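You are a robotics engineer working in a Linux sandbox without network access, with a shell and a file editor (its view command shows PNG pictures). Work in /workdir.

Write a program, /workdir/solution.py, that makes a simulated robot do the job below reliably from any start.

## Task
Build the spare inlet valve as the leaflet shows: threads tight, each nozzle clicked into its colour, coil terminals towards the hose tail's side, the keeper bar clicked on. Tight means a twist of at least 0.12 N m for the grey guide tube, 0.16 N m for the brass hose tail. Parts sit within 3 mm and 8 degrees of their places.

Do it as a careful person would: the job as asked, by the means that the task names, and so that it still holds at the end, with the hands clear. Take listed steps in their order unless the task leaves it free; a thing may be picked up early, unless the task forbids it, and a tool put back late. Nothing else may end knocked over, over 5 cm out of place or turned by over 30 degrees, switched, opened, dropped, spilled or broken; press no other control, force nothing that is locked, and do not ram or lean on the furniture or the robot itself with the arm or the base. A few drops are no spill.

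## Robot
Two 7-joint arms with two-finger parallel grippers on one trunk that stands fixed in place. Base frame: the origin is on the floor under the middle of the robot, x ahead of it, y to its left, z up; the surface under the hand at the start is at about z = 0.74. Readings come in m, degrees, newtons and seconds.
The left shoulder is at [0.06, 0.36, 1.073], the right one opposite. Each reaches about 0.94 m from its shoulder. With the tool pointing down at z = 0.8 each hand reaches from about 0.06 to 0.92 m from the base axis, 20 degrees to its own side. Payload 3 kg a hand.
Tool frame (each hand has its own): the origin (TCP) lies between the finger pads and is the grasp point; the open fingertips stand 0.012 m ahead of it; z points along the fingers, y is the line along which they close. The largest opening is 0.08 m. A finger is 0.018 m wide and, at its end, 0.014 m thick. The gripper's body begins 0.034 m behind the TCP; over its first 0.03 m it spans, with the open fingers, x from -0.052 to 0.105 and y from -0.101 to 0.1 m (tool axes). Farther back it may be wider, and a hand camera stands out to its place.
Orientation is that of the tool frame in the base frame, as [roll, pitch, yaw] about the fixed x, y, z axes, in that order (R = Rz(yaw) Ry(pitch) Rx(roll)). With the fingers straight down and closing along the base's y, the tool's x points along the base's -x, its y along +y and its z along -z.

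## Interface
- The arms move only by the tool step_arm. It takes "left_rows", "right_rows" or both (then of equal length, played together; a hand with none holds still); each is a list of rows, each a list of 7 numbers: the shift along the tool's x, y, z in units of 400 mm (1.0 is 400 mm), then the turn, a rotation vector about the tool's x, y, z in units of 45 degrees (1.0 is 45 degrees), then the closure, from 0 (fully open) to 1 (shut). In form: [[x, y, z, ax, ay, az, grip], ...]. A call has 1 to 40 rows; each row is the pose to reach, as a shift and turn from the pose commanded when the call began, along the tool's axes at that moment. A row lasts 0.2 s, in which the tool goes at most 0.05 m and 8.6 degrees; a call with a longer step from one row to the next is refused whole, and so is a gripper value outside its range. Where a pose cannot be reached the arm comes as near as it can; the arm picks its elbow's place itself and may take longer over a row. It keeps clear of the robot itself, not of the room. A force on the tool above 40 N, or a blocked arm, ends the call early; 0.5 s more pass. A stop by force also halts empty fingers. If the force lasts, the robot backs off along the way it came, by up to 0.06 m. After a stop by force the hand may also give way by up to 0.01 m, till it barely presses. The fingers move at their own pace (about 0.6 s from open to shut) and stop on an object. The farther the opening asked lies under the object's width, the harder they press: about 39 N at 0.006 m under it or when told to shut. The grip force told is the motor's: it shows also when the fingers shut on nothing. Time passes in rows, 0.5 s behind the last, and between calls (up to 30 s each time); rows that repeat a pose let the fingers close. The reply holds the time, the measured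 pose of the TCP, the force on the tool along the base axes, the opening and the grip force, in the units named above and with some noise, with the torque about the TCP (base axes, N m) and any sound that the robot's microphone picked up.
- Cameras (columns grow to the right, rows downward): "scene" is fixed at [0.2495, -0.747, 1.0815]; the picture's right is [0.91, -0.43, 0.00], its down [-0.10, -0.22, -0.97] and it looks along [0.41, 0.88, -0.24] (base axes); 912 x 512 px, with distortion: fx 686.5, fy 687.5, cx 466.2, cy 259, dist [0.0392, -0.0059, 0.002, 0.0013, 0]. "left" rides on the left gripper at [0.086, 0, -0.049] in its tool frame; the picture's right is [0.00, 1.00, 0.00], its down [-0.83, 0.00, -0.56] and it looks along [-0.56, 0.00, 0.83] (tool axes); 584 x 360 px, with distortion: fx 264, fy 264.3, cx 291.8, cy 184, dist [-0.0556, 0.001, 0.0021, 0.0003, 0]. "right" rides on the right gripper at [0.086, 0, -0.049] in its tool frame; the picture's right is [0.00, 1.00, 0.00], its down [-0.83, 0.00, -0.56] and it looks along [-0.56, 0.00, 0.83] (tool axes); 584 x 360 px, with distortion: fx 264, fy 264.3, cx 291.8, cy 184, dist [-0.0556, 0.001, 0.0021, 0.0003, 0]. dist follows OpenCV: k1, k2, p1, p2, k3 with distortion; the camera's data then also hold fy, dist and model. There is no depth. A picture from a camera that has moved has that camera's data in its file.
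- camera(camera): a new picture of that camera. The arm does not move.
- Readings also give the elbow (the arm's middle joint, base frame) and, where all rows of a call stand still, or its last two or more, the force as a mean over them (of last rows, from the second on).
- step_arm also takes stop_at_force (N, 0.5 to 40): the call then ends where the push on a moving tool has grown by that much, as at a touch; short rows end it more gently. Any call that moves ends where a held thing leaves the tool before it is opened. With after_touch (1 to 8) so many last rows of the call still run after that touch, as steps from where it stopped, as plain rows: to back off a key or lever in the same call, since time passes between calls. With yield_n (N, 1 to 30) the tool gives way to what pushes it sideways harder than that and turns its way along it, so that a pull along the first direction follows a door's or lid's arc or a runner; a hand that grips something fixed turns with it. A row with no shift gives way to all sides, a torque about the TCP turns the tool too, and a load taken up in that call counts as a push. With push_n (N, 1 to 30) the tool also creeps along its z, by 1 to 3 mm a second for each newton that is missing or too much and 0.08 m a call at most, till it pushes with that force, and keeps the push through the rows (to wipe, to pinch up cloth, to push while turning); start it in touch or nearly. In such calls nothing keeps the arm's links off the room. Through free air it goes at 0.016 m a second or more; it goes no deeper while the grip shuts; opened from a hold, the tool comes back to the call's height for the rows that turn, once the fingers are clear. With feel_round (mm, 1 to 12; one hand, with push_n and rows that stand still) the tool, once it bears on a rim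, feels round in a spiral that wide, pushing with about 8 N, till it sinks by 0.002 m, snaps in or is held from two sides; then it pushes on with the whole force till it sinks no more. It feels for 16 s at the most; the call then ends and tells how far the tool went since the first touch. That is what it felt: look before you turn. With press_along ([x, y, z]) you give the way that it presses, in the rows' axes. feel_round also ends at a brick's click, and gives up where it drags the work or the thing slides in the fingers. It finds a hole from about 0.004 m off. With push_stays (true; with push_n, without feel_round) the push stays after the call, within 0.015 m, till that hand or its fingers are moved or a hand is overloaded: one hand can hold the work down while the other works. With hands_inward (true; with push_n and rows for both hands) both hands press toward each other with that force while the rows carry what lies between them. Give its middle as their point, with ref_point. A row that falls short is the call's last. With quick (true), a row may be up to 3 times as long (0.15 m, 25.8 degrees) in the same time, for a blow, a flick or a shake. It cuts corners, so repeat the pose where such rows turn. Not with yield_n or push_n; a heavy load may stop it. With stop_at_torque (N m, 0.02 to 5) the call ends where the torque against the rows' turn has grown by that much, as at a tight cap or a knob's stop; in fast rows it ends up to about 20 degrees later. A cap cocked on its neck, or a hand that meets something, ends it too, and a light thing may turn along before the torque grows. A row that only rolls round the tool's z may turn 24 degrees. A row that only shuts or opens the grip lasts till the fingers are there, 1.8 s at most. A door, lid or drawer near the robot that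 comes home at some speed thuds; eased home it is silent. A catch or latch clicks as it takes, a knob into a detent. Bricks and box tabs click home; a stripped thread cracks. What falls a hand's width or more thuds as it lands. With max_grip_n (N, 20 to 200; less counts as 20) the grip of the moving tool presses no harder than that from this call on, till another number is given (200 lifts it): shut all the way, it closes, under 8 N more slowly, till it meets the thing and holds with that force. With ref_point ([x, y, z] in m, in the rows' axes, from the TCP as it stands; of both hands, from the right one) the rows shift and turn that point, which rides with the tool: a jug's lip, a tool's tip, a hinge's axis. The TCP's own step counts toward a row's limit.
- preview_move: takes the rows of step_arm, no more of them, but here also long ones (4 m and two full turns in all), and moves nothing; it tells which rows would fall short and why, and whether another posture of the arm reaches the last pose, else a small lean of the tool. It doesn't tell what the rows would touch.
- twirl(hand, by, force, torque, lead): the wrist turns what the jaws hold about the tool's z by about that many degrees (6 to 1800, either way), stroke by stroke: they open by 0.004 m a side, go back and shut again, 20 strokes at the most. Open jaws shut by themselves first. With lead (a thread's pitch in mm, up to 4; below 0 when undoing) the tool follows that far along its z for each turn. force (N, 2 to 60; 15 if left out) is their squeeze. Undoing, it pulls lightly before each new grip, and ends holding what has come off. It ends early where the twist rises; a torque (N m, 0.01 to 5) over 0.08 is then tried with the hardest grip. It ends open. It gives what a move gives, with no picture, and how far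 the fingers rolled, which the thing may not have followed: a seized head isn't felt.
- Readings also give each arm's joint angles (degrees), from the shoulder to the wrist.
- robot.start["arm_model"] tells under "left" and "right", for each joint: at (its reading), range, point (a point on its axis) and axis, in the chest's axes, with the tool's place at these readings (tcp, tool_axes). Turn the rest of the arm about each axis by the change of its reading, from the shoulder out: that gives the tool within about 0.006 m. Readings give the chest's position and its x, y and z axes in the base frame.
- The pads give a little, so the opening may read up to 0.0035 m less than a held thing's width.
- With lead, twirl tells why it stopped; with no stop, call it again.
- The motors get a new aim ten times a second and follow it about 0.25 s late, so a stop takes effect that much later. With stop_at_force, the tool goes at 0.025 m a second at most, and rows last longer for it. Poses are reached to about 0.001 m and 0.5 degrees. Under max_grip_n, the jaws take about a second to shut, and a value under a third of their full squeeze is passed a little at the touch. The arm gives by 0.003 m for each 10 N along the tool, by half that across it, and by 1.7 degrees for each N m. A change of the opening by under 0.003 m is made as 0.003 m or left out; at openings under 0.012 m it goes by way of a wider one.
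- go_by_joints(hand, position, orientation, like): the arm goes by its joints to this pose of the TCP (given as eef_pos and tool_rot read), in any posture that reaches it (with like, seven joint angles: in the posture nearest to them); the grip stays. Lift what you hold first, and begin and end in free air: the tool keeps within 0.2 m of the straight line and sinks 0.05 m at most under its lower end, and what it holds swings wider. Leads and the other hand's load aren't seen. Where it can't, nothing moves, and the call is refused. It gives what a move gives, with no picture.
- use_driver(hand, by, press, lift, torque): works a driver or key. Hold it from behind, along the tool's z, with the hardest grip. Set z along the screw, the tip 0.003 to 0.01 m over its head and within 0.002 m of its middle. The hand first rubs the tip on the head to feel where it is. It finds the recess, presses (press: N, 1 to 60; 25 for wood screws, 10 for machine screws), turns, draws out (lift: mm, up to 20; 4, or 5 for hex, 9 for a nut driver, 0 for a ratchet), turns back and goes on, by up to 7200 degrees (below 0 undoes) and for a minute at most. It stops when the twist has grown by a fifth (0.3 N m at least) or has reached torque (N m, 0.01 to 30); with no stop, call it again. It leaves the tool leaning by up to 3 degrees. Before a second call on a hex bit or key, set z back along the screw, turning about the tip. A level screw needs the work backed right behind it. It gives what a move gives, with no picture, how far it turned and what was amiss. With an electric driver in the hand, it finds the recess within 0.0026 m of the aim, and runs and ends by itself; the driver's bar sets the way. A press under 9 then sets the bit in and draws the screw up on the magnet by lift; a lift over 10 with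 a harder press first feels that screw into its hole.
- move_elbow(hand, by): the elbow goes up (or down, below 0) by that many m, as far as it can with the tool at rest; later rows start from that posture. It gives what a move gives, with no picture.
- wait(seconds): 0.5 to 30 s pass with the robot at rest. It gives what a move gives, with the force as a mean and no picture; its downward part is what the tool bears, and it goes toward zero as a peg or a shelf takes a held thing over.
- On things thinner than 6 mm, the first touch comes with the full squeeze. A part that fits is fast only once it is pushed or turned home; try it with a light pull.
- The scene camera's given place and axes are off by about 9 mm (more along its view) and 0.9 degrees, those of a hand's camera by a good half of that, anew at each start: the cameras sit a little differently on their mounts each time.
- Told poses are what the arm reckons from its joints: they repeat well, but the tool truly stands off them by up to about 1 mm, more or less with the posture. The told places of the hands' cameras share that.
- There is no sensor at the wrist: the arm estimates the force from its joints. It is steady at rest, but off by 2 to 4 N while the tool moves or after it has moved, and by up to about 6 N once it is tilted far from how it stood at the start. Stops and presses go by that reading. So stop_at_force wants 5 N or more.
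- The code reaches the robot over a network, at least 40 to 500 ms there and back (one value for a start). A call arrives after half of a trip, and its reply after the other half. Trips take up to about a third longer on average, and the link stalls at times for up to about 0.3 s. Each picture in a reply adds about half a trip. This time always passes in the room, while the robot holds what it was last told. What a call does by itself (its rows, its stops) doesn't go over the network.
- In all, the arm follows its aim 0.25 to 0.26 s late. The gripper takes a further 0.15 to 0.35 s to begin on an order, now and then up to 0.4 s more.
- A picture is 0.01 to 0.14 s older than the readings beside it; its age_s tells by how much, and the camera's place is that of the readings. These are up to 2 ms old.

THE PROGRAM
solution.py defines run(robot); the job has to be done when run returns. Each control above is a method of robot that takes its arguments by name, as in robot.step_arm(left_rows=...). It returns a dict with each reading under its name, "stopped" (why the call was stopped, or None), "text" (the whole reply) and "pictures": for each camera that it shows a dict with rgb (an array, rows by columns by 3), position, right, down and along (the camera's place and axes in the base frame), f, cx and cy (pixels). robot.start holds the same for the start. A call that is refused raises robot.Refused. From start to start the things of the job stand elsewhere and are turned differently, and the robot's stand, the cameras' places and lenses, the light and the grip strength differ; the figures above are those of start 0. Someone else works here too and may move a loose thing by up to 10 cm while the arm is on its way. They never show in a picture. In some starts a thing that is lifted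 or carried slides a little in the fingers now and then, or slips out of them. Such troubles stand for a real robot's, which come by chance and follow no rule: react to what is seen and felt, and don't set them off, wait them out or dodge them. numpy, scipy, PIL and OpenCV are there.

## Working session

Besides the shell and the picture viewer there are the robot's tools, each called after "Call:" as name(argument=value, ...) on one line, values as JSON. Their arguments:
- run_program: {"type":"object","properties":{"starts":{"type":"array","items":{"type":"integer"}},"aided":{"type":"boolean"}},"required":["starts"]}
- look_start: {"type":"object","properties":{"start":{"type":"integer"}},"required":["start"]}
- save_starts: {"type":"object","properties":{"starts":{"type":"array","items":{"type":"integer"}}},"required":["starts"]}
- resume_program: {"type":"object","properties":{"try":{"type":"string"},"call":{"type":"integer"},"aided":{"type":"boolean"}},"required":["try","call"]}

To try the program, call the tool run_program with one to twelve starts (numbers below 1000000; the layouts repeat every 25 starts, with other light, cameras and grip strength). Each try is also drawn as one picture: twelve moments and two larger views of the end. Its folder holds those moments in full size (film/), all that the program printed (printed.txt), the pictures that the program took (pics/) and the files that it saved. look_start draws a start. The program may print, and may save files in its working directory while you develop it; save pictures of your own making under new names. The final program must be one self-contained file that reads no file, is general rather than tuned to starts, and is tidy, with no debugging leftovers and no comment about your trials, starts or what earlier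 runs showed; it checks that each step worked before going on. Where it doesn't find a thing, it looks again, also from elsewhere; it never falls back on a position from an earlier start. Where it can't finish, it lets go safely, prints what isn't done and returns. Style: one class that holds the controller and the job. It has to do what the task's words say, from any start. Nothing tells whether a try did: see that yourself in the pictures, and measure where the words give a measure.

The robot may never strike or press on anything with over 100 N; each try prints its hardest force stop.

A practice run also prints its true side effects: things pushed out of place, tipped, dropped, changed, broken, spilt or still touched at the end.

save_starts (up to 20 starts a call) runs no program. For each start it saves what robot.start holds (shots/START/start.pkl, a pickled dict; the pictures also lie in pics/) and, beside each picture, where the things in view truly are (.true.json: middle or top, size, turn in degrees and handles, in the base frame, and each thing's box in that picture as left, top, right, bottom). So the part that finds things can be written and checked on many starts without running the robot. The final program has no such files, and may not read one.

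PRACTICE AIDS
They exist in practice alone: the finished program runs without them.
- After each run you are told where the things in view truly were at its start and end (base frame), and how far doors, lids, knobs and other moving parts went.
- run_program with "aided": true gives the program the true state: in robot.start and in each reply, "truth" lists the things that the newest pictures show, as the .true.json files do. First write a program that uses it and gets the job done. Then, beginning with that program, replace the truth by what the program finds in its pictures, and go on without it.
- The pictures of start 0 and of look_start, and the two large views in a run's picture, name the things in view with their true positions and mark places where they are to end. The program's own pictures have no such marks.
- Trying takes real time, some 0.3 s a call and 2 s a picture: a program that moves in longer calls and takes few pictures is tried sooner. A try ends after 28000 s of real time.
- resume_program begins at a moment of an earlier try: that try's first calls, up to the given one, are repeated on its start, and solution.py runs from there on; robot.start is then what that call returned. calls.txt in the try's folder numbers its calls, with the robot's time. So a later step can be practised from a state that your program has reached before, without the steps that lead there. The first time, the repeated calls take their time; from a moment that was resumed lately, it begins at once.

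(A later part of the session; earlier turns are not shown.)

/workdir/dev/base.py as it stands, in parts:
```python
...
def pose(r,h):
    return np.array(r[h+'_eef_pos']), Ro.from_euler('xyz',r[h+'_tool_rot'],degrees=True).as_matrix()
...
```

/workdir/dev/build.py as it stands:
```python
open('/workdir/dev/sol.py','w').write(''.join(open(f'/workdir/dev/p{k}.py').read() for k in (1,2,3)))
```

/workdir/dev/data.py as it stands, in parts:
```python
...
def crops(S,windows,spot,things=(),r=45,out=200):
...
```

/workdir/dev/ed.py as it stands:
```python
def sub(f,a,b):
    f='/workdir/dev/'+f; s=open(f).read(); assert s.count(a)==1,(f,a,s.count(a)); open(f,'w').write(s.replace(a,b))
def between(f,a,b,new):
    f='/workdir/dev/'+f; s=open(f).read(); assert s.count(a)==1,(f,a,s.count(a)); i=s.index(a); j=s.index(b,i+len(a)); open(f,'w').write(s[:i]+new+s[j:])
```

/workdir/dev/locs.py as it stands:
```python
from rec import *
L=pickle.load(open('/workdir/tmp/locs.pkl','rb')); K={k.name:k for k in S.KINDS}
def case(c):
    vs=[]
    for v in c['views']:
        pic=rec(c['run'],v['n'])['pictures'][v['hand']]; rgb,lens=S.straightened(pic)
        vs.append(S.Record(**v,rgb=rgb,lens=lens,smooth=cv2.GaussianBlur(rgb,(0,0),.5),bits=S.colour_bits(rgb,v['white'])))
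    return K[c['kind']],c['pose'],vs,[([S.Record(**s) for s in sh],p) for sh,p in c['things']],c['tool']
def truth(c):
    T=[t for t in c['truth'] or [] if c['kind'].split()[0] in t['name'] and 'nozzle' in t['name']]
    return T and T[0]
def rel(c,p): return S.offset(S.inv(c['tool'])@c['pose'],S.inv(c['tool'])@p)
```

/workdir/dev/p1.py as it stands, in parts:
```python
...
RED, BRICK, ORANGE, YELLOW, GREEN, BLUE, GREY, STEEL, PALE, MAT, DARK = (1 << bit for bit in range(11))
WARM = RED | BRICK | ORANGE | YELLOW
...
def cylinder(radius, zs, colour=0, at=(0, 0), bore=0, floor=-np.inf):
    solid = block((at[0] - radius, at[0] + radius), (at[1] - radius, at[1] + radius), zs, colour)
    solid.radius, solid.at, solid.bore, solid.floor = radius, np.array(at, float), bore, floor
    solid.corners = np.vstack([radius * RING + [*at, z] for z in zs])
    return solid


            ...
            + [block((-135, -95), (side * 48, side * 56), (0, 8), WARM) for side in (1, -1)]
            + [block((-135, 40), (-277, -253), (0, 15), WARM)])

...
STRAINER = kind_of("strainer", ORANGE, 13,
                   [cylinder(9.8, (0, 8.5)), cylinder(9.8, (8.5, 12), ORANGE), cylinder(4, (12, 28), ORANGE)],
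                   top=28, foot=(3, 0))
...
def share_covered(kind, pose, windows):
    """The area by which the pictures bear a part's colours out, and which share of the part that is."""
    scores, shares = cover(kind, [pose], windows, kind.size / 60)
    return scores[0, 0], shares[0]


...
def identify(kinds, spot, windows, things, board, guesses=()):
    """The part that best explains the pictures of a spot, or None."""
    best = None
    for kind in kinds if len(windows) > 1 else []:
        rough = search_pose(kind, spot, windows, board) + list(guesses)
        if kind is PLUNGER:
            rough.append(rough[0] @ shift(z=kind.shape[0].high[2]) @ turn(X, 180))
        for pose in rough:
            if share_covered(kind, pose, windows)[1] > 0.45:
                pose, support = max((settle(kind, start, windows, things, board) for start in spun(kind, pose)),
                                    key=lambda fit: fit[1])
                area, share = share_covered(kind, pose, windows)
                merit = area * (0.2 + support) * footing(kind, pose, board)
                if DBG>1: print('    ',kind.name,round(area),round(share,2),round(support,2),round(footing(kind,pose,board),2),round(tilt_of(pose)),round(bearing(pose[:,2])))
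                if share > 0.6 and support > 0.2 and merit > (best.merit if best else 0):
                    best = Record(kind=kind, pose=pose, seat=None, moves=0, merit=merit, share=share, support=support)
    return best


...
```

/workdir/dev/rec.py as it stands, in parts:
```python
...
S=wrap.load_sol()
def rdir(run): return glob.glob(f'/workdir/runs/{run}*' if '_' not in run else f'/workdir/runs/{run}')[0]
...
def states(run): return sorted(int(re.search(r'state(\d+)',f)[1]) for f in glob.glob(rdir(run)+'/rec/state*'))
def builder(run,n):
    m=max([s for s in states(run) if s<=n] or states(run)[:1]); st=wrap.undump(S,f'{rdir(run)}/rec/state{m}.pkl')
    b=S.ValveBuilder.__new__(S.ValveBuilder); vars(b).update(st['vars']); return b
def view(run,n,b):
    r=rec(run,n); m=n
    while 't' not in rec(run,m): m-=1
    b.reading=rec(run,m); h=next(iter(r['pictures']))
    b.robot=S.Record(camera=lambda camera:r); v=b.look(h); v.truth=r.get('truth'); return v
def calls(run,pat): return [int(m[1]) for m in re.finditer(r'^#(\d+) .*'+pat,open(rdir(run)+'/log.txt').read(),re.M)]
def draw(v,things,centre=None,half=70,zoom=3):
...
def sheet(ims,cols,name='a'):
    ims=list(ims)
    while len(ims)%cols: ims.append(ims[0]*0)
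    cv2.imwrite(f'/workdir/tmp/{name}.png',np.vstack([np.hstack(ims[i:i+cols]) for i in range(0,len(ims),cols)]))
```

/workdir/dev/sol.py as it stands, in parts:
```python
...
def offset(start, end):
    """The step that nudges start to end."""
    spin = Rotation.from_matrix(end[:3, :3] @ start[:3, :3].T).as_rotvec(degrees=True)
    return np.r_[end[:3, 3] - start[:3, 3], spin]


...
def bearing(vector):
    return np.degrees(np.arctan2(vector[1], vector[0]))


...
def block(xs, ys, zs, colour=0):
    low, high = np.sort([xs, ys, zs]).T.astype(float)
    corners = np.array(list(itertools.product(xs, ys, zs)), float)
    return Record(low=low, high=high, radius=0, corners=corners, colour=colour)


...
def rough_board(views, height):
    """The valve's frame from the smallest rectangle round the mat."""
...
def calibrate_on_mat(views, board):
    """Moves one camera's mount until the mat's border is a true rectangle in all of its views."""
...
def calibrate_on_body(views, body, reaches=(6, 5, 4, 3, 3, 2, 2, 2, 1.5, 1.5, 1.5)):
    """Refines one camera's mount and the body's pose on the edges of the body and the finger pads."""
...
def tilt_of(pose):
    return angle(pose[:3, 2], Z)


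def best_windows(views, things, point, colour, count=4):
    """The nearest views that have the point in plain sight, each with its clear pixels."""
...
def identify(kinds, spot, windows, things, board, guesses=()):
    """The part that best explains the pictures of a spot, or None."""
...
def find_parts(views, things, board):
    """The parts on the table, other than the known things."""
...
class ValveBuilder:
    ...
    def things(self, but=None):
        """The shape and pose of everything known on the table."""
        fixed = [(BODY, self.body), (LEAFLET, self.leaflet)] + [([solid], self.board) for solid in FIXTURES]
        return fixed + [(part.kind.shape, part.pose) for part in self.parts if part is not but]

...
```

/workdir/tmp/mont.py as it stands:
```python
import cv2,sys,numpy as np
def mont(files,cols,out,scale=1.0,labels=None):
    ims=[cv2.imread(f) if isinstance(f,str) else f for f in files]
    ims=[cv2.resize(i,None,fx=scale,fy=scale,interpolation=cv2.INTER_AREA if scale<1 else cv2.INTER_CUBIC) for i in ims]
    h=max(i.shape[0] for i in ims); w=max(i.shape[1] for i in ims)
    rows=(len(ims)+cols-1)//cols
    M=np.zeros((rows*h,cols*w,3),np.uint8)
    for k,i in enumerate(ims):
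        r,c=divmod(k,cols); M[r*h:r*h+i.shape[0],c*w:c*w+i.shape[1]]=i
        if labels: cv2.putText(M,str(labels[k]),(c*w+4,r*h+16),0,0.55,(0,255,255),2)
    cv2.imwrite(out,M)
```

```bash
cd /workdir; cat dev/t_det.py dev/t_x2.py dev/t_mc.py dev/data.py | head -220; ls runs; df -h . | tail -1
```

```text
from data import *
import p1 as S
np.set_printoptions(precision=1,suppress=True,linewidth=200)
C=pickle.load(open('/workdir/dev/cals.pkl','rb')); ims=[]
ks=[int(a) for a in sys.argv[1:] if a[0]!="v"] or STARTS; S.DBG=("v" in sys.argv)+2*("vv" in sys.argv)
H={'strainer':14,'plunger':13.5,'guide tube':28,'coil':15}
for k in ks:
    V,M,told,T=load(S,k)
    for h in M: M[h][:]=C[k][h][0]
    B=C[k]['left'][2]; t0=time.time()
    L=S.find_leaflet(V,B); t1=time.time()
    things=[(S.BODY,B),(S.LEAFLET,L)]+[([s],B) for s in S.FIXTURES]
    P=S.find_parts(V,things,B)
    msg=[];used=set()
    for t in T:
        c=np.array(t['centre'])*1e3
        cand=[(S.norm(S.carry(p.pose,[6.75*(p.kind is S.COIL),0,H.get(p.kind.name,10)])-c),i) for i,p in enumerate(P) if all(w in t['name'] for w in p.kind.name.split())]
        d,i=min(cand or [(999,0)])
        if d>10: msg.append(f"MISSING {t['name']} {c}"); continue
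        p=P[i]; dt=S.tilt_of(p.pose)-t['tilt']; dy=S.wrapped(S.bearing(p.pose[:,0])-t['yaw']-90) if p.kind is S.COIL and t['tilt']==0 else 0
        if d>1.8 or abs(dt)>5 or abs(dy)>4: msg.append(f"{p.kind.name} d{d:.1f} tilt {t['tilt']}{dt:+.0f} yaw{dy:+.0f}")
    n=[sum(p.kind is q for p in P) for q in S.KINDS]
    print(k,'%.1f %.1fs'%(t1-t0,time.time()-t1),n,'OK' if n==[1,4,4,1,1,4,1,1,1,1] else 'BAD','min share %.2f sup %.2f'%(min(p.share for p in P),min(p.support for p in P)),msg)
    ims=[draw(S,V[i],things+[(p.kind.shape,p.pose) for p in P],2,[(S.fingers(80),V[i].tool)])[::-1,::-1] for i in (2,3,4,5)]
mont(ims,2,'/workdir/tmp/a.png',.8)
from locs import *
out={}
for c in pickle.load(open('/workdir/tmp/insp.pkl','rb')):
    kind,pose,vs,things,tool=case(c); mid=S.middle_of(kind,pose)
    W=[S.window(v,things,mid,kind.colour) for v in vs]; f=S.identify([kind],mid,W,things,c['board'],[pose])
    if not f: print(c['run'],c['n'],kind.name,'None'); continue
    cen=S.carry(f.pose,[6.75*(kind is S.COIL),0,kind.length/2])
    T=sorted([t for t in c['truth'] or [] if all(w in t['name'] for w in kind.name.split())],key=lambda t:S.norm(np.array(t['centre'])*1000-cen))
    if not T: continue
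    d=np.array(T[0]['centre'])*1000-cen; dt=S.tilt_of(f.pose)-T[0].get('tilt',0)
    if kind is S.COIL and abs(dt)>90: dt=180-S.tilt_of(f.pose)-T[0].get('tilt',0)
    out.setdefault(kind.name[-6:],[]).append([S.norm(d),abs(dt),f.share,f.support])
    if S.norm(d)>2.2 or abs(dt)>4: print(c['run'],c['n'],kind.name,d,T[0].get('tilt'),round(dt),'%.2f %.2f'%(f.share,f.support))
for k,v in out.items(): print(k,len(v),np.mean(v,0),np.min(v,0)[2:])
from t_plan import *
rng=np.random.default_rng(int(sys.argv[1])); kind=K[sys.argv[2]]
def drop(kind,q):
    return S.shift(z=-S.headroom(S.carry(q,kind.skin),np.eye(4)))@q
for it in range(int(sys.argv[3])):
    B=S.shift(rng.choice([708,758,758]),rng.choice([-40,10,60,110]),751)
    L=B@S.shift(rng.uniform(160,205),rng.uniform(-40,110),-11)@S.turn(S.Z,rng.uniform(-10,10))@S.turn(S.Y,30)
    y=rng.uniform(-100,130)
    if kind is S.PLUNGER: q=S.shift(rng.uniform(117,125),y)@S.turn(S.Z,rng.uniform(-25,25))@S.turn(S.Y,106) if rng.random()<.7 else S.shift(102,y)
    elif kind is S.TUBE: q=S.shift(rng.uniform(122,145),y)@S.turn(S.Z,rng.choice([-1,1])*rng.uniform(130,180))@S.turn(S.Y,90)
    else: q=S.shift(110,-abs(y))@S.turn(S.Y,25)@S.turn(S.Z,rng.uniform(0,360))
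    q=drop(kind,q); T=B@q
    if S.distance(S.LEAFLET,S.carry(S.inv(L)@T,kind.skin)).min()<1: continue
    b=S.ValveBuilder(R); b.board,b.body,b.leaflet=B,B,L; p=S.Record(kind=kind,pose=T,seat=None,moves=0); b.parts=[p]
    t0=time.time(); r=b.route(p,None)
    print(B[:2,3],q[:2,3].round(),'tilt %.0f az %.0f'%(S.tilt_of(q),S.bearing(q[:3,2])),'leaf %.0f'%S.carry(S.inv(L),T[:3,3])[0],desc(r),'%.0fs'%(time.time()-t0),flush=True)
import sys,glob,pickle,time; sys.path[:0]=['/workdir/dev','/workdir/tmp']
from mont import mont
import numpy as np,cv2
STARTS=[0,1,27,3,4,5,6,7,8,9,10,11]
def load(S,k):
    raw=[pickle.load(open(f,'rb')) for f in sorted(glob.glob(f'/workdir/runs/008_start{k}/v*.pkl'))]
    V=[];M={};W={};told={};T={}
    for p in raw:
        h=p['hand']; tool=S.shift(*p['tcp']*1e3); tool[:3,:3]=p['R']; cam=S.camera_pose(p); rgb,lens=S.straightened(p)
        if h not in M: M[h]=S.inv(tool)@cam; told[h]=M[h].copy(); W[h]=S.table_colour(rgb)
        tool[:3,:3]=cam[:3,:3]@told[h][:3,:3].T
        V.append(S.Record(hand=h,tool=tool,mount=M[h],lens=lens,rgb=rgb,smooth=cv2.GaussianBlur(rgb,(0,0),.5),bits=S.colour_bits(rgb,W[h]),opening=p['w']*1e3,white=W[h]))
        for t in p['truth']: T[(t['name'],tuple(t['centre']))]=t
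    return V,M,told,list(T.values())
def draw(S,v,things,z=2,screens=()):
    im=cv2.resize(np.uint8(np.clip(255*(np.maximum(v.rgb[...,::-1],0)/v.white[::-1]*.85)**.8,0,255)),None,fx=z,fy=z,interpolation=cv2.INTER_CUBIC)
    for sh,P in things:
        pts=S.edge_terms(v,sh,P,screens,2)[0]
        for a in (S.project(v,pts)*z+(z-1)/2).round().astype(int): im[a[1]:a[1]+1+(z>1),a[0]:a[0]+1+(z>1)]=(255,0,255)
    return im
def dims(S,items,names,reach=2):
    "items: (view,shape,pose,screens); names: per-solid group name -> prints corrections"
    rows={};off=[];W=[];n=0
    for v,sh,P,scr in items:
        pts,pl,o,w=S.edge_terms(v,sh,P,scr,reach); q=S.carry(S.inv(P),pts); pl=pl@P[:3,:3]
        def add(key,m,d):
            if m.any(): rows.setdefault(key,[]).append((n+np.nonzero(m)[0],(pl[m]*(d[m] if d.ndim>1 else d)).sum(1)))
        for s,nm in zip(sh,names):
            if nm is None: continue
            ins=((q>s.low-1e-4)&(q<s.high+1e-4)).all(1)
            if s.radius:
                d=np.c_[q[:,:2]-s.at,0*q[:,0]]; r=S.norm(d,axis=1); d/=r[:,None]+1e-9
                a=ins&(abs(r-s.radius)<1e-4); b=ins&(abs(r-s.bore)<1e-4)
                add((nm,'r',s.radius),a,d); add((nm,'bore',s.bore),b,d)
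                add((nm,'z0',s.low[2]),(a|b)&(abs(q[:,2]-s.low[2])<1e-4),S.Z); add((nm,'z1',s.high[2]),(a|b)&(abs(q[:,2]-s.high[2])<1e-4),S.Z)
            else:
                for k in range(3):
                    for e in (s.low,s.high):
                        if k==1: add((nm,'|y|',round(abs(e[k])-(v.opening/2 if nm=='pad' else 0),1)),ins&(abs(q[:,k]-e[k])<1e-4),np.eye(3)[k]*np.sign(e[k]))
                        else: add((nm,'xyz'[k],e[k]),ins&(abs(q[:,k]-e[k])<1e-4),np.eye(3)[k])
        off.append(o);W.append(w);n+=len(o)
    off=np.concatenate(off);W=np.concatenate(W);J=np.zeros((n,len(rows)))
    for c,l in enumerate(rows.values()):
        for i,x in l: J[i,c]+=x
    d=np.linalg.solve(J.T@(J*W[:,None])+np.eye(len(rows)),J.T@(W*off))
    print('  '.join(f'{k[0]}.{k[1]} {k[2]:.1f}{x:+.2f}(q{W[J[:,c]!=0].mean():.2f})' for c,(k,x) in enumerate(zip(rows,d))))
def showbits(S,v):
    im=np.full(v.bits.shape+(3,),255,np.uint8)
    for b,c in [(S.PALE,(225,225,225)),(S.MAT,(60,70,40)),(S.STEEL,(120,120,120)),(S.GREY,(255,150,200)),(S.BLUE,(255,0,0)),(S.GREEN,(0,220,0)),(S.YELLOW,(0,230,230)),(S.ORANGE,(0,140,255)),(S.BRICK,(40,40,130)),(S.RED,(0,0,255))]: im[v.bits&b>0]=c
    return im[::-1,::-1]
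def crops(S,windows,spot,things=(),r=45,out=200):
    a=[];b=[]
    for v,clear in windows:
        c=S.project(v,spot); d=S.norm(S.eye_of(v)[:3,3]-spot); z=out/(2*r*264/d)
        A=np.array([[z,0,out/2-z*c[0]],[0,z,out/2-z*c[1]]])
        im=cv2.warpAffine(np.uint8(np.clip(255*(np.maximum(v.rgb[...,::-1],0)/v.white[::-1]*.85)**.8,0,255)),A,(out,out),flags=cv2.INTER_CUBIC)
        m=np.ascontiguousarray(showbits(S,v)[::-1,::-1]); m[clear==0]//=3; m=cv2.warpAffine(m,A,(out,out),flags=cv2.INTER_NEAREST)
        for sh,P in things:
            for q in (S.project(v,S.edge_terms(v,sh,P,[],2)[0])@A[:,:2].T+A[:,2]).round().astype(int):
                if (q>=0).all(): im[q[1]:q[1]+2,q[0]:q[0]+2]=(255,0,255)
        a.append(im);b.append(m)
    return a,b
002_start1
003_start0
004_start2
005_start2
006_start2
007_start2
008_start0
008_start1
008_start10
008_start11
008_start27
008_start3
008_start4
008_start5
008_start6
008_start7
008_start8
008_start9
009_start2
010_start2
011_start0
011_start2
012_start0
013_start0
014_start0
014_start1
014_start2
014_start3
015_start0
015_start1
015_start2
015_start3
015_start4
015_start6
016_start10
016_start11
016_start5
016_start7
016_start8
016_start9
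017_start26
017_start28
017_start30
017_start35
017_start8
017_start9
018_start9
019_start9
020_start12
020_start13
020_start14
020_start29
020_start31
020_start33
021_start8
022_start33
022_start8
023_start33
023_start8
/dev/vda        252G  5.8G   76G   8% /
```

```bash
cd /workdir; echo '{"mishaps":8}' > dev/cfg.json; cp dev/p1.py dev/p1.023; cp dev/p2.py dev/p2.023; cp dev/p3.py dev/p3.023; cat dev/t_x.py dev/t_y.py dev/t_plan.py dev/locs.py | head -120; grep -v '^#' runs/020_start12/log.txt | head -60 | cut -c1-150
```

```text
from rec import *
from scipy.optimize import least_squares
np.set_printoptions(precision=1,suppress=True,linewidth=200)
def fit(run,n,cs,vals,free):
    b=builder(run,n); vs=[view(run,c,b) for c in cs]; vals=np.array(vals,float)
    th=[(S.BODY,b.body)]+[(p.kind.shape,p.pose) for p in b.parts]
    for reach in (6,5,4,3,3,2,2,1.5,1.5):
        A=[];y=[];w=[]
        for v,scr in S.sights_of(vs,th):
            sh=[S.block(vals[:2],vals[2:4],vals[4:])]
            pts,pulls,off,wt=S.edge_terms(v,sh,b.board,scr,reach)
            if not len(pts): continue
            loc=S.carry(S.inv(b.board),pts); pl=pulls@b.board[:3,:3]
            A.append(np.transpose([(abs(loc[:,k//2]-vals[k])<.01)*pl[:,k//2] for k in range(6)])); y.append(off); w.append(wt)
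        A=np.vstack(A);y=np.concatenate(y);w=np.concatenate(w)
        vals+=np.linalg.solve(A.T@(A*w[:,None])+np.diag([.3 if k in free else 1e9 for k in range(6)]),A.T@(w*y))
    print(run,vals,w.mean().round(2),len(w)); return b,vs,vals
ims=[]
for run in('020_start31','020_start13','020_start14','020_start29'):
    log=open(rdir(run)+'/log.txt').read(); n=int(re.search(r'advance \w+ nozzle state(\d+)',log)[1])
    cs=[c for c in calls(run,'inspect>look') if c>n][:14]
    fit(run,n,cs,[-135,40,-277,-253,0,13],(0,1,2,3,5))
    cs=[c for c in calls(run,'tour>look')][:12]
    n=int(re.search(r'advance strainer state(\d+)',log)[1])
    for v0 in([-28,28,88,110,0,12],[-28,28,-110,-88,0,12],[-135,-95,48,56,0,8]): b,vs,vals=fit(run,n,cs,v0,(0,1,2,3,5))
sheet([draw(v,[(S.FIXTURES,b.board)],None,zoom=2) for v in vs[-2:]],1)
from rec import *
np.set_printoptions(precision=1,suppress=True,linewidth=200)
run='017_start30'; b=builder(run,529); S.DBG=1
vs=[view(run,c,b) for c in (531,533)]
part=min([p for p in b.parts if p.kind is S.COIL],key=lambda p:np.linalg.norm(p.pose[:2,3]-[742,-206]))
mid=S.middle_of(part.kind,part.pose); th=b.things(part); t0=time.time()
f=S.identify([S.COIL],mid,[S.window(v,th,mid,S.BLUE) for v in vs],th,b.board,[part.pose]); print(S.bearing(f.pose[:3,0]),f.support,time.time()-t0)
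for run in ['017_start30','017_start26','017_start9','017_start35','017_start28','016_start7','016_start11']:
    log=open(rdir(run)+'/log.txt').read(); n=int(re.search(r'advance keeper bar state(\d+)',log)[1]); b=builder(run,n)
    cs=[c for c in calls(run,'tour>look') if c<=n][-3:]; vs=[view(run,c,b) for c in cs]; b.measure_body=lambda:vs
    S.print=lambda *a: print(' ',a[1][5].round(1),round(a[3],2),end=' |')
    b.review(b.steps[5]); tr=[t['yaw']+90 for v in vs[1:2] for t in v.truth or [] if 'coil' in t['name']]; print(run,tr)
import build
from data import *
import sol as S
np.set_printoptions(precision=1,suppress=True,linewidth=200)
K={q.name:q for q in S.KINDS}
class R: start=pickle.load(open('/workdir/shots/3/start.pkl','rb'))
def desc(r):
    if np.isinf(r.cost): return 'NONE'
    def g(h):
        T=h.grasp; return f"{h.hand[0]} pitch {S.slant(T):.0f} w{h.width:.0f}+{h.slack}"+(' rough %.0f'%S.angle(T[:3,1],S.Z))*h.rough
    pk=r.hold.giver or r.hold
    T=pk.part.pose@pk.grasp
    return f"{r.cost:.1f} {g(pk)} lean {S.slant(T):.0f}"+(' > '+g(r.hold) if r.hold.giver else '')+(' seat' if r.seat else ' ASIDE')
if __name__=='__main__':
  for k in [int(a) for a in sys.argv[1:]] or STARTS:
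    B,L,P=pickle.load(open(f'/workdir/tmp/lay{k}.pkl','rb'))
    b=S.ValveBuilder(R); b.board,b.body,b.leaflet=B,B,L; b.parts=[S.Record(kind=K[n],pose=T,seat=None,moves=0) for n,T in P]
    for p in b.parts:
        if p.kind in S.NOZZLES and abs(S.tilt_of(p.pose)-90)<16: m=S.middle_of(p.kind,p.pose); p.pose=S.shift(*m)@S.turn(S.Z,S.bearing(p.pose[:3,2]))@S.turn(S.Y,90)@S.shift(z=-12)
        g=S.headroom(S.carry(p.pose,p.kind.skin),B)
        if g<2.5: p.pose=S.shift(z=-g)@p.pose
    seats_of=S.seats_of; ROW=S.ROW
    b.steps=[seats_of([S.STRAINER], 52, [0], 43, 22, 22), seats_of([S.TAIL], 52, [0], 57, 29, 24),seats_of([S.PLUNGER] * 4, 0, ROW, 43, 28.5, 28.5), seats_of([S.TUBE] * 4, 0, ROW, 63, 29, 25),seats_of(S.NOZZLES, -40, ROW, 42, 28, 25.5),seats_of([S.COIL] * 4, 0, ROW, 88, 40, 40), seats_of([S.BAR], 0, [0], 88, 74, 70)]
    t0=time.time(); print('layout',k,B[:2,3])
    def tr(r,seat): p=r.hold.part; print('   ROOM',p.kind.name,p.pose[:2,3].round(),'tilt %.0f'%S.tilt_of(p.pose),desc(r)); p.pose=r.pose; p.moves+=1
    b.transfer=tr; b.make_room()
    for st in b.steps:
        for seat in st:
            for _ in range(3):
                c=[(b.route(p,seat),p) for p in b.parts if not p.seat and p.kind is seat.kind]
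                if not c: break
                r,p=min(c,key=lambda c:c[0].cost); d=desc(r); r=r if np.isfinite(r.cost) else None
                ex=''
                if r and r.seat:
                    old=p.pose; p.pose=r.pose
                    if p.kind in (S.TUBE,S.TAIL):
                        run=min((b.strokes(h,p) for h in S.SIDE),key=lambda r:r.cost); ex=f'stroke {run.angle} pitch {S.slant(run.grasp):.0f}'
                    p.pose=old
                if r is None or r.cost>8 or not r.seat or ex and '180 pitch 0' not in ex or len(sys.argv)==2: print('  ',p.kind.name,p.pose[:2,3].round(),'tilt %.0f'%S.tilt_of(p.pose),d,ex)
                if r is None: pickle.dump(([q is p for q in b.parts].index(True),[(q.kind.name,q.pose) for q in b.parts],seat.x,seat.y,seat.home),open(f'/workdir/tmp/none{k}_{p.kind.name[:3]}.pkl','wb')); b.parts.remove(p) if False else None; p.pose=b.seat_poses(seat)[0]; p.seat=seat; break
                p.pose=r.pose; p.seat=r.seat; p.moves+=1
                if r.seat: break
    print('  time %.0f'%(time.time()-t0))
from rec import *
L=pickle.load(open('/workdir/tmp/locs.pkl','rb')); K={k.name:k for k in S.KINDS}
def case(c):
    vs=[]
    for v in c['views']:
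        pic=rec(c['run'],v['n'])['pictures'][v['hand']]; rgb,lens=S.straightened(pic)
        vs.append(S.Record(**v,rgb=rgb,lens=lens,smooth=cv2.GaussianBlur(rgb,(0,0),.5),bits=S.colour_bits(rgb,v['white'])))
    return K[c['kind']],c['pose'],vs,[([S.Record(**s) for s in sh],p) for sh,p in c['things']],c['tool']
def truth(c):
    T=[t for t in c['truth'] or [] if c['kind'].split()[0] in t['name'] and 'nozzle' in t['name']]
    return T and T[0]
def rel(c,p): return S.offset(S.inv(c['tool'])@c['pose'],S.inv(c['tool'])@p)
1.71
1.66
leaflet 42.9
body right [707.8  -39.61 750.73] 0.51
body left [707.99 -40.53 751.14] 0.56
[0.76 0.9  0.81 0.81] [0. 0. 0. 0.]
64 6.18 [708. 198. 766.] ('guide tube', '0.95 0.42')
64 5.85 [644. 260. 767.] ('guide tube', '0.93 0.55')
64 5.75 [594. -90. 764.] ('keeper bar', '0.87 0.57')
64 4.75 [848. 248. 761.] ('guide tube', '0.85 0.41')
64 4.6 [526. 152. 759.] ('guide tube', '0.92 0.46')
64 0.89 [699. 296. 753.] None
64 0.61 [ 674. -121.  761.] None
64 0.43 [690. 203. 791.] None
64 0.39 [669.  34. 756.] None
64 0.29 [690.   2. 757.] None
64 0.26 [480. 135. 796.] None
32 6.27 [ 700. -218.  767.] ('coil', '0.97 0.43')
32 5.62 [ 766. -258.  764.] ('coil', '0.97 0.40')
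32 5.6 [ 784. -192.  764.] ('coil', '0.94 0.43')
32 5.04 [ 616. -206.  769.] ('coil', '0.96 0.51')
32 1.91 [ 664. -396.  753.] ('blue nozzle', '0.90 0.43')
8 4.39 [563. 308. 758.] ('hose tail', '0.82 0.50')
8 1.64 [ 632. -330.  756.] ('yellow nozzle', '0.95 0.58')
4 0.72 [697. 310. 758.] None
2 2.27 [833. 180. 755.] ('plunger', '0.92 0.43')
2 1.42 [732. 146. 753.] ('plunger', '0.91 0.49')
2 1.23 [742. 260. 756.] ('plunger', '0.86 0.51')
2 0.94 [534.  37. 749.] ('plunger', '0.79 0.45')
2 0.31 [ 731. -351.  749.] None
1 1.5 [ 732. -356.  751.] ('red nozzle', '0.78 0.41')
16 2.32 [ 558. -309.  756.] ('green nozzle', '0.94 0.37')
missing ['strainer']
64 6.28 [708. 196. 765.] ('guide tube', '0.99 0.36')
64 5.67 [594. -92. 763.] ('keeper bar', '0.88 0.61')
64 5.47 [644. 254. 764.] ('guide tube', '0.95 0.48')
64 4.45 [528. 152. 758.] ('guide tube', '0.91 0.48')
64 4.36 [850. 244. 759.] ('guide tube', '0.86 0.54')
64 0.91 [699. 296. 753.] None
64 0.69 [ 673. -121.  760.] None
64 0.43 [668.  38. 754.] None
64 0.36 [691.   4. 756.] None
64 0.35 [695.  30. 759.] None
64 0.32 [ 693. -110.  756.] None
32 6.5 [ 700. -218.  768.] ('coil', '0.97 0.40')
32 5.65 [ 766. -258.  764.] ('coil', '0.98 0.44')
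32 5.5 [ 784. -192.  764.] ('coil', '0.94 0.37')
32 5.44 [ 614. -204.  766.] ('coil', '0.96 0.41')
32 1.31 [ 664. -397.  750.] ('blue nozzle', '0.88 0.46')
8 5.67 [562. 302. 764.] ('hose tail', '0.84 0.45')
8 1.87 [ 631. -329.  756.] ('yellow nozzle', '0.95 0.49')
4 0.32 [699. 311. 751.] None
2 2.15 [834. 180. 753.] ('plunger', '0.93 0.50')
2 1.55 [743. 260. 753.] ('plunger', '0.96 0.58')
2 1.43 [732. 146. 753.] ('plunger', '0.91 0.44')
2 0.55 [533.  40. 746.] ('plunger', '0.84 0.44')
1 1.37 [ 732. -356.  751.] ('red nozzle', '0.86 0.39')
16 2.18 [ 558. -309.  756.] ('green nozzle', '0.96 0.36')
missing ['strainer']
64 6.29 [708. 196. 765.] ('guide tube', '0.98 0.45')
```

```bash
cd /workdir; cat > dev/t_srv.py <<'EOF'
"replays the first survey pictures of runs through find_parts and compares with the start truth"
from rec import *
np.set_printoptions(precision=1,suppress=True,linewidth=200)
S.DBG=int(os.environ.get('V',0))
def survey(run):
    n=states(run)[0]; b=builder(run,n)
    cs=[c for c in calls(run,'cam (left|right)') if c<=n]
    log=open(rdir(run)+'/log.txt').read()
    sw=[c for c in calls(run,'sweep>look') if c<=n][-8:]
    cs=[c for c in cs if c>=sw[0]][:14]
    return b,[view(run,c,b) for c in cs]
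if __name__=='__main__':
  for run in sys.argv[1:]:
    b,vs=survey(run); old=b.parts; b.parts=[]; t0=time.time()
    P=S.find_parts(vs,b.things(),b.board)
    n=[sum(p.kind is q for p in P) for q in S.KINDS]
    st=[p for p in P if p.kind is S.STRAINER]
    print(run,'%.0fs'%(time.time()-t0),n,'OK' if n==[1,4,4,1,1,4,1,1,1,1] else 'BAD','min share %.2f sup %.2f'%(min(p.share for p in P),min(p.support for p in P)),[(p.pose[:3,3],round(S.tilt_of(p.pose)),round(p.share,2),round(p.support,2)) for p in st],flush=True)
EOF
cd dev; python t_srv.py 020_start12 020_start13 020_start14 020_start29 020_start31 020_start33 2>&1 | sed 's/np.float..//g'
```

```text
020_start12 35s [1, 4, 4, 1, 0, 4, 1, 1, 1, 1] BAD min share 0.78 sup 0.37 []
020_start13 35s [1, 4, 4, 1, 1, 4, 1, 1, 1, 1] OK min share 0.80 sup 0.40 [(array([822.1, 139.6, 740.2]), 0, (0.8), (0.54))]
020_start14 56s [1, 4, 4, 1, 1, 4, 1, 2, 1, 1] BAD min share 0.61 sup 0.21 [(array([566. ,  81.1, 751. ]), 0, (0.76), (0.3))]
020_start29 34s [1, 4, 4, 1, 1, 4, 1, 1, 1, 1] OK min share 0.81 sup 0.42 [(array([500.2,  98.6, 750.1]), 0, (0.89), (0.46))]
020_start31 35s [1, 4, 4, 1, 1, 4, 1, 1, 1, 1] OK min share 0.79 sup 0.43 [(array([589.5, 283.5, 751. ]), 0, (0.79), (0.5))]
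020_start33 33s [1, 4, 4, 1, 1, 4, 1, 1, 1, 1] OK min share 0.84 sup 0.33 [(array([644.7, 296. , 751.2]), 0, (0.91), (0.41))]
```

```bash
cd /workdir/dev; cat > t_x.py <<'EOF'
from t_srv import *
import data
run='020_start12'; b,vs=survey(run); b.parts=[]
S.DBG=2
spot=np.array([697,310,752.]); th=b.things()
W=S.best_windows(vs,th,spot,S.ORANGE)
def go():
    f=S.identify([S.STRAINER],spot,W,th,b.board); print(f and (f.pose[:3,3],S.tilt_of(f.pose),f.share,f.support)); return f
f0=go()
S.STRAINER.shape[0].colour=S.STEEL|S.GREY
f=go()
a,m=data.crops(S,W,spot,[(S.STRAINER.shape,f.pose)] if f else [],r=30,out=240)
sheet(a+m,len(a))
print([t for t in rec(run,3).get('truth') or [] if 'strainer' in t['name']])
EOF
python t_x.py 2>&1 | sed 's/np.float..//g'
```

```text
None
     strainer 683 0.65 0.58 1.0 91 89
     strainer 679 0.64 0.58 1.0 91 89
     strainer 690 0.65 0.58 1.0 91 88
(array([699.8, 291.7, 750. ]), (91.23342617118753), (0.6521611001964637), (0.5833664063685824))
[]
```

View /workdir/tmp/a.png

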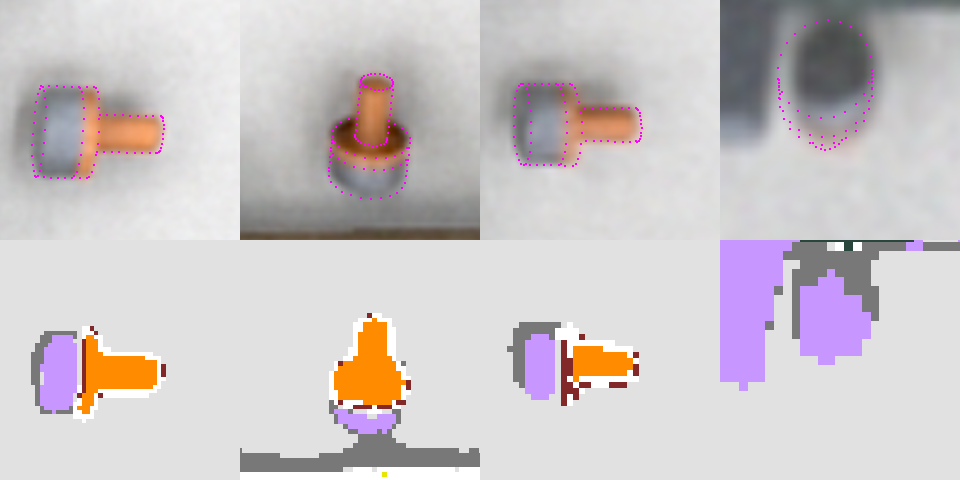

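```bash
cd /workdir/dev; python - <<'EOF'
from ed import *
sub('p1.py','''[cylinder(9.8, (0, 8.5)), cylinder(9.8, (8.5, 12), ORANGE), cylinder(4, (12, 28), ORANGE)],''',
'''[cylinder(9.8, (0, 8.5), STEEL | GREY), cylinder(9.8, (8.5, 12), ORANGE),
                    cylinder(4, (12, 28), ORANGE)],''')
sub('p1.py','''if share_covered(kind, pose, windows)[1] > 0.45:''','''if share_covered(kind, pose, windows)[1] > 0.4:''')
sub('p1.py','''if share > 0.6 and support > 0.2 and merit > (best.merit if best else 0):''','''if share > max(0.45, 0.9 - support) and support > 0.2 and merit > (best.merit if best else 0):''')
sub('p1.py','(-277, -253), (0, 15), WARM)])','(-277, -253), (0, 12), WARM)])')
EOF
sed -i 's/out.setdefault(kind.name\[-6:\],\[\]).append(\[S.norm(d),abs(dt),f.share,f.support\])/out.setdefault(kind.name[-6:],[]).append([S.norm(d),abs(dt),f.share,f.support,f.share+f.support])/' t_x2.py
(python t_x2.py 2>&1 | sed 's/np.float..//g' > ../tmp/o1.txt) & python t_srv.py 020_start12 020_start13 020_start14 020_start29 020_start31 020_start33 2>&1 | sed 's/np.float..//g'; wait; cat ../tmp/o1.txt
```

```text
020_start12 39s [1, 4, 4, 1, 1, 4, 1, 1, 1, 1] OK min share 0.65 sup 0.37 [(array([699.8, 291.6, 750.1]), 92, (0.65), (0.58))]
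020_start13 39s [1, 4, 4, 1, 1, 4, 1, 1, 1, 1] OK min share 0.80 sup 0.40 [(array([822.1, 139.6, 740.2]), 0, (0.8), (0.54))]
020_start14 58s [1, 4, 4, 1, 1, 3, 1, 2, 1, 1] BAD min share 0.69 sup 0.22 [(array([565.1,  90.1, 759.4]), 41, (0.77), (0.29))]
020_start29 36s [1, 4, 4, 1, 1, 4, 1, 1, 1, 1] OK min share 0.81 sup 0.42 [(array([500.2,  98.6, 750.1]), 0, (0.89), (0.46))]
020_start31 36s [1, 4, 4, 1, 1, 4, 1, 1, 1, 1] OK min share 0.79 sup 0.43 [(array([589.5, 283.5, 751. ]), 0, (0.79), (0.49))]
020_start33 32s [1, 4, 4, 1, 1, 4, 1, 1, 1, 1] OK min share 0.84 sup 0.33 [(array([644.7, 296. , 751.2]), 0, (0.91), (0.41))]
015_start4 209 plunger [0.09 0.66 0.65] 80 4 0.91 0.39
015_start4 232 plunger [ 0.44 -0.25  0.34] 80 4 0.81 0.40
016_start8 332 guide tube None
rainer 12 [0.47 0.   0.86 0.42 1.28] [0.77 0.37 1.18]
lunger 48 [0.79 0.48 0.95 0.47 1.41] [0.81 0.36 1.22]
e tube 38 [0.81 0.42 0.94 0.4  1.34] [0.86 0.25 1.14]
nozzle 37 [0.75 1.49 0.95 0.48 1.43] [0.84 0.31 1.15]
coil 18 [0.78 0.06 0.95 0.5  1.45] [0.91 0.45 1.39]
```

```bash
cd /workdir; grep -v '^#' runs/020_start14/log.txt | head -120 | grep -v 'None$' | cut -c1-130 | head -70; ls runs/020_start14/rec/state* | head -5
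```

```text
0.3
1.06
leaflet 36.32
body right [658.05 -39.93 751.16] 0.55
body left [654.84 -47.01 751.49] 0.22
Mishap: the two cameras disagree on the valve body's place.
MISHAP at 26 
1.55
1.03
leaflet 51.27
body right [657.93 -39.86 750.9 ] 0.55
body left [658.07 -40.47 751.01] 0.53
[0.85 0.92 0.84 0.84] [0. 0. 0. 0.]
64 6.27 [658. 198. 766.] ('guide tube', '0.98 0.48')
64 6.1 [598. 224. 765.] ('guide tube', '0.95 0.59')
64 5.8 [546. -90. 765.] ('keeper bar', '0.89 0.59')
64 4.8 [524. 157. 765.] ('guide tube', '0.96 0.55')
64 4.66 [630. 324. 760.] ('guide tube', '0.90 0.59')
32 6.14 [ 590. -236.  766.] ('coil', '0.95 0.52')
32 5.89 [ 670. -202.  767.] ('coil', '0.94 0.53')
32 5.54 [ 752. -204.  765.] ('coil', '0.93 0.49')
32 5.0 [ 762. -270.  764.] ('coil', '0.92 0.58')
32 1.38 [ 611. -386.  750.] ('blue nozzle', '0.78 0.53')
8 4.2 [488. 304. 757.] ('hose tail', '0.87 0.55')
8 1.41 [ 643. -384.  750.] ('yellow nozzle', '0.94 0.51')
4 2.31 [566.  84. 760.] ('strainer', '0.93 0.42')
2 1.86 [ 476. -116.  752.] ('plunger', '0.97 0.52')
2 1.69 [497.  -9. 753.] ('plunger', '0.94 0.50')
2 1.62 [538. 120. 754.] ('plunger', '0.93 0.51')
2 1.6 [759.  40. 753.] ('plunger', '0.91 0.50')
1 1.81 [ 617. -343.  757.] ('red nozzle', '0.89 0.53')
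16 1.66 [ 679. -396.  752.] ('green nozzle', '0.89 0.46')
missing []
=== room state54
=== advance strainer state54 real 160 cpu 35
Mishap: the strainer is not where it was.
MISHAP at 58 
review body [-0.02  0.3   0.04] 0.59
64 6.58 [656. 196. 767.] ('guide tube', '0.96 0.59')
64 6.06 [598. 224. 766.] ('guide tube', '0.96 0.63')
64 5.72 [540. -26. 769.] ('keeper bar', '0.90 0.76')
64 5.58 [528. 160. 767.] ('guide tube', '0.98 0.50')
64 4.38 [628. 324. 758.] ('guide tube', '0.89 0.58')
32 6.31 [ 590. -232.  767.] ('coil', '0.96 0.59')
32 6.3 [ 756. -276.  768.] ('coil', '0.93 0.66')
32 6.04 [ 678. -202.  768.] ('coil', '0.94 0.63')
32 5.51 [ 754. -206.  767.] ('coil', '0.92 0.63')
32 1.21 [ 612. -388.  749.] ('blue nozzle', '0.92 0.52')
8 4.16 [488. 304. 757.] ('hose tail', '0.87 0.50')
8 1.75 [ 644. -385.  751.] ('yellow nozzle', '0.96 0.58')
4 2.87 [650.  88. 760.] ('strainer', '0.91 0.44')
2 2.26 [538. 121. 755.] ('plunger', '0.91 0.60')
2 1.73 [497.  -9. 753.] ('plunger', '0.92 0.55')
2 1.4 [759.  40. 753.] ('plunger', '0.89 0.50')
2 1.18 [ 476. -117.  752.] ('plunger', '0.90 0.58')
1 1.64 [ 618. -342.  758.] ('red nozzle', '0.95 0.51')
16 1.94 [ 680. -395.  753.] ('green nozzle', '0.91 0.54')
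missing []
=== room state78
=== advance strainer state78 real 263 cpu 64
inspect 0.97 0.41 [ 0.37  0.1  -0.03 -0.   -0.    0.02] 1
route strainer [649.05  90.78 750.93] 0.0 0.54 left   seat
foot [-0.55]
review body [ 0.02 -0.26  0.16] 0.59
stra [-0.39  0.19 -1.15 -0.18  1.38 -0.  ] 0.73 0.65 []
=== advance hose tail state95 real 331 cpu 66
inspect 0.9 0.4 [ 0.76  0.25 -0.66  2.87  2.4   2.55] 1
route hose tail [493.21 294.05 760.09] 105.3 2.86 left  handover seat
handover [738.36  19.98 792.82] [-0.3  -0.12  0.86 -0.12 -0.83  0.04] 0.79 0.33
foot [0.35]
runs/020_start14/rec/state163.pkl
runs/020_start14/rec/state175.pkl
runs/020_start14/rec/state185.pkl
runs/020_start14/rec/state195.pkl
runs/020_start14/rec/state223.pkl
```

```bash
cd /workdir/dev; cat > t_x.py <<'EOF'
from t_srv import *
run='020_start14'; b=builder(run,26)
good=builder(run,54)
for c in b.cameras.values(): c.mount[:]=c.told
cs=[c for c in calls(run,'cam (left|right)') if c<=26]
vs=[view(run,c,b) for c in cs]; print(cs,[v.hand[0] for v in vs])
B=S.rough_board(vs[:8],751); print(B[:3,3],S.bearing(B[:,0]))
S.DBG=1
for h in S.SIDE:
    c=b.cameras[h]; print(h,'true mount',S.offset(c.told,good.cameras[h].mount))
    Bh=S.calibrate_on_mat([v for v in vs[:8] if v.hand==h],B); print(' mat',S.offset(c.told,c.mount),Bh[:3,3],S.bearing(Bh[:,0]))
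    V=[v for v in vs if v.hand==h][-4:]
    if h=='left': sheet([draw(v,[(S.BODY,Bh),([S.block((-161,101),(-306.3,306.3),(0,0.01))],Bh)],None,zoom=1) for v in vs if v.hand==h],2)
    Bb,s=S.calibrate_on_body(V,Bh); print(' body',S.offset(c.told,c.mount),Bb[:3,3],S.bearing(Bb[:,0]),s)
EOF
python t_x.py 2>&1 | sed 's/np.float..//g'
```

```text
[2, 3, 5, 6, 8, 9, 11, 12, 15, 17, 19, 22, 24, 26] ['l', 'r', 'l', 'r', 'l', 'r', 'l', 'r', 'r', 'r', 'r', 'l', 'l', 'l']
[655.5 -36.  751. ] -0.23517608642578122
left true mount [-4.8 -4.8 -5.1  0.2 -0.2 -0. ]
0.3019259503756379
 mat [ -4.3 -16.8 -22.6  -0.9   0.8  -0.1] [655.2 -47.1 751. ] -0.6232620668501958
 body [ -6.1 -17.8 -21.1  -1.    1.   -1.1] [654.8 -47.  751.5] 0.15688827469930383 0.21645424830457394
right true mount [-1.4 -0.9  1.8 -0.3  0.4  0.5]
1.0559785307632368
 mat [ 0.2  0.   1.  -0.2  0.1  0.6] [658.  -39.6 751. ] -0.02337638920910109
 body [-1.2 -0.8  1.9 -0.3  0.3  0.6] [658.  -39.9 751.2] 0.011001989397836474 0.5487511052644383
```

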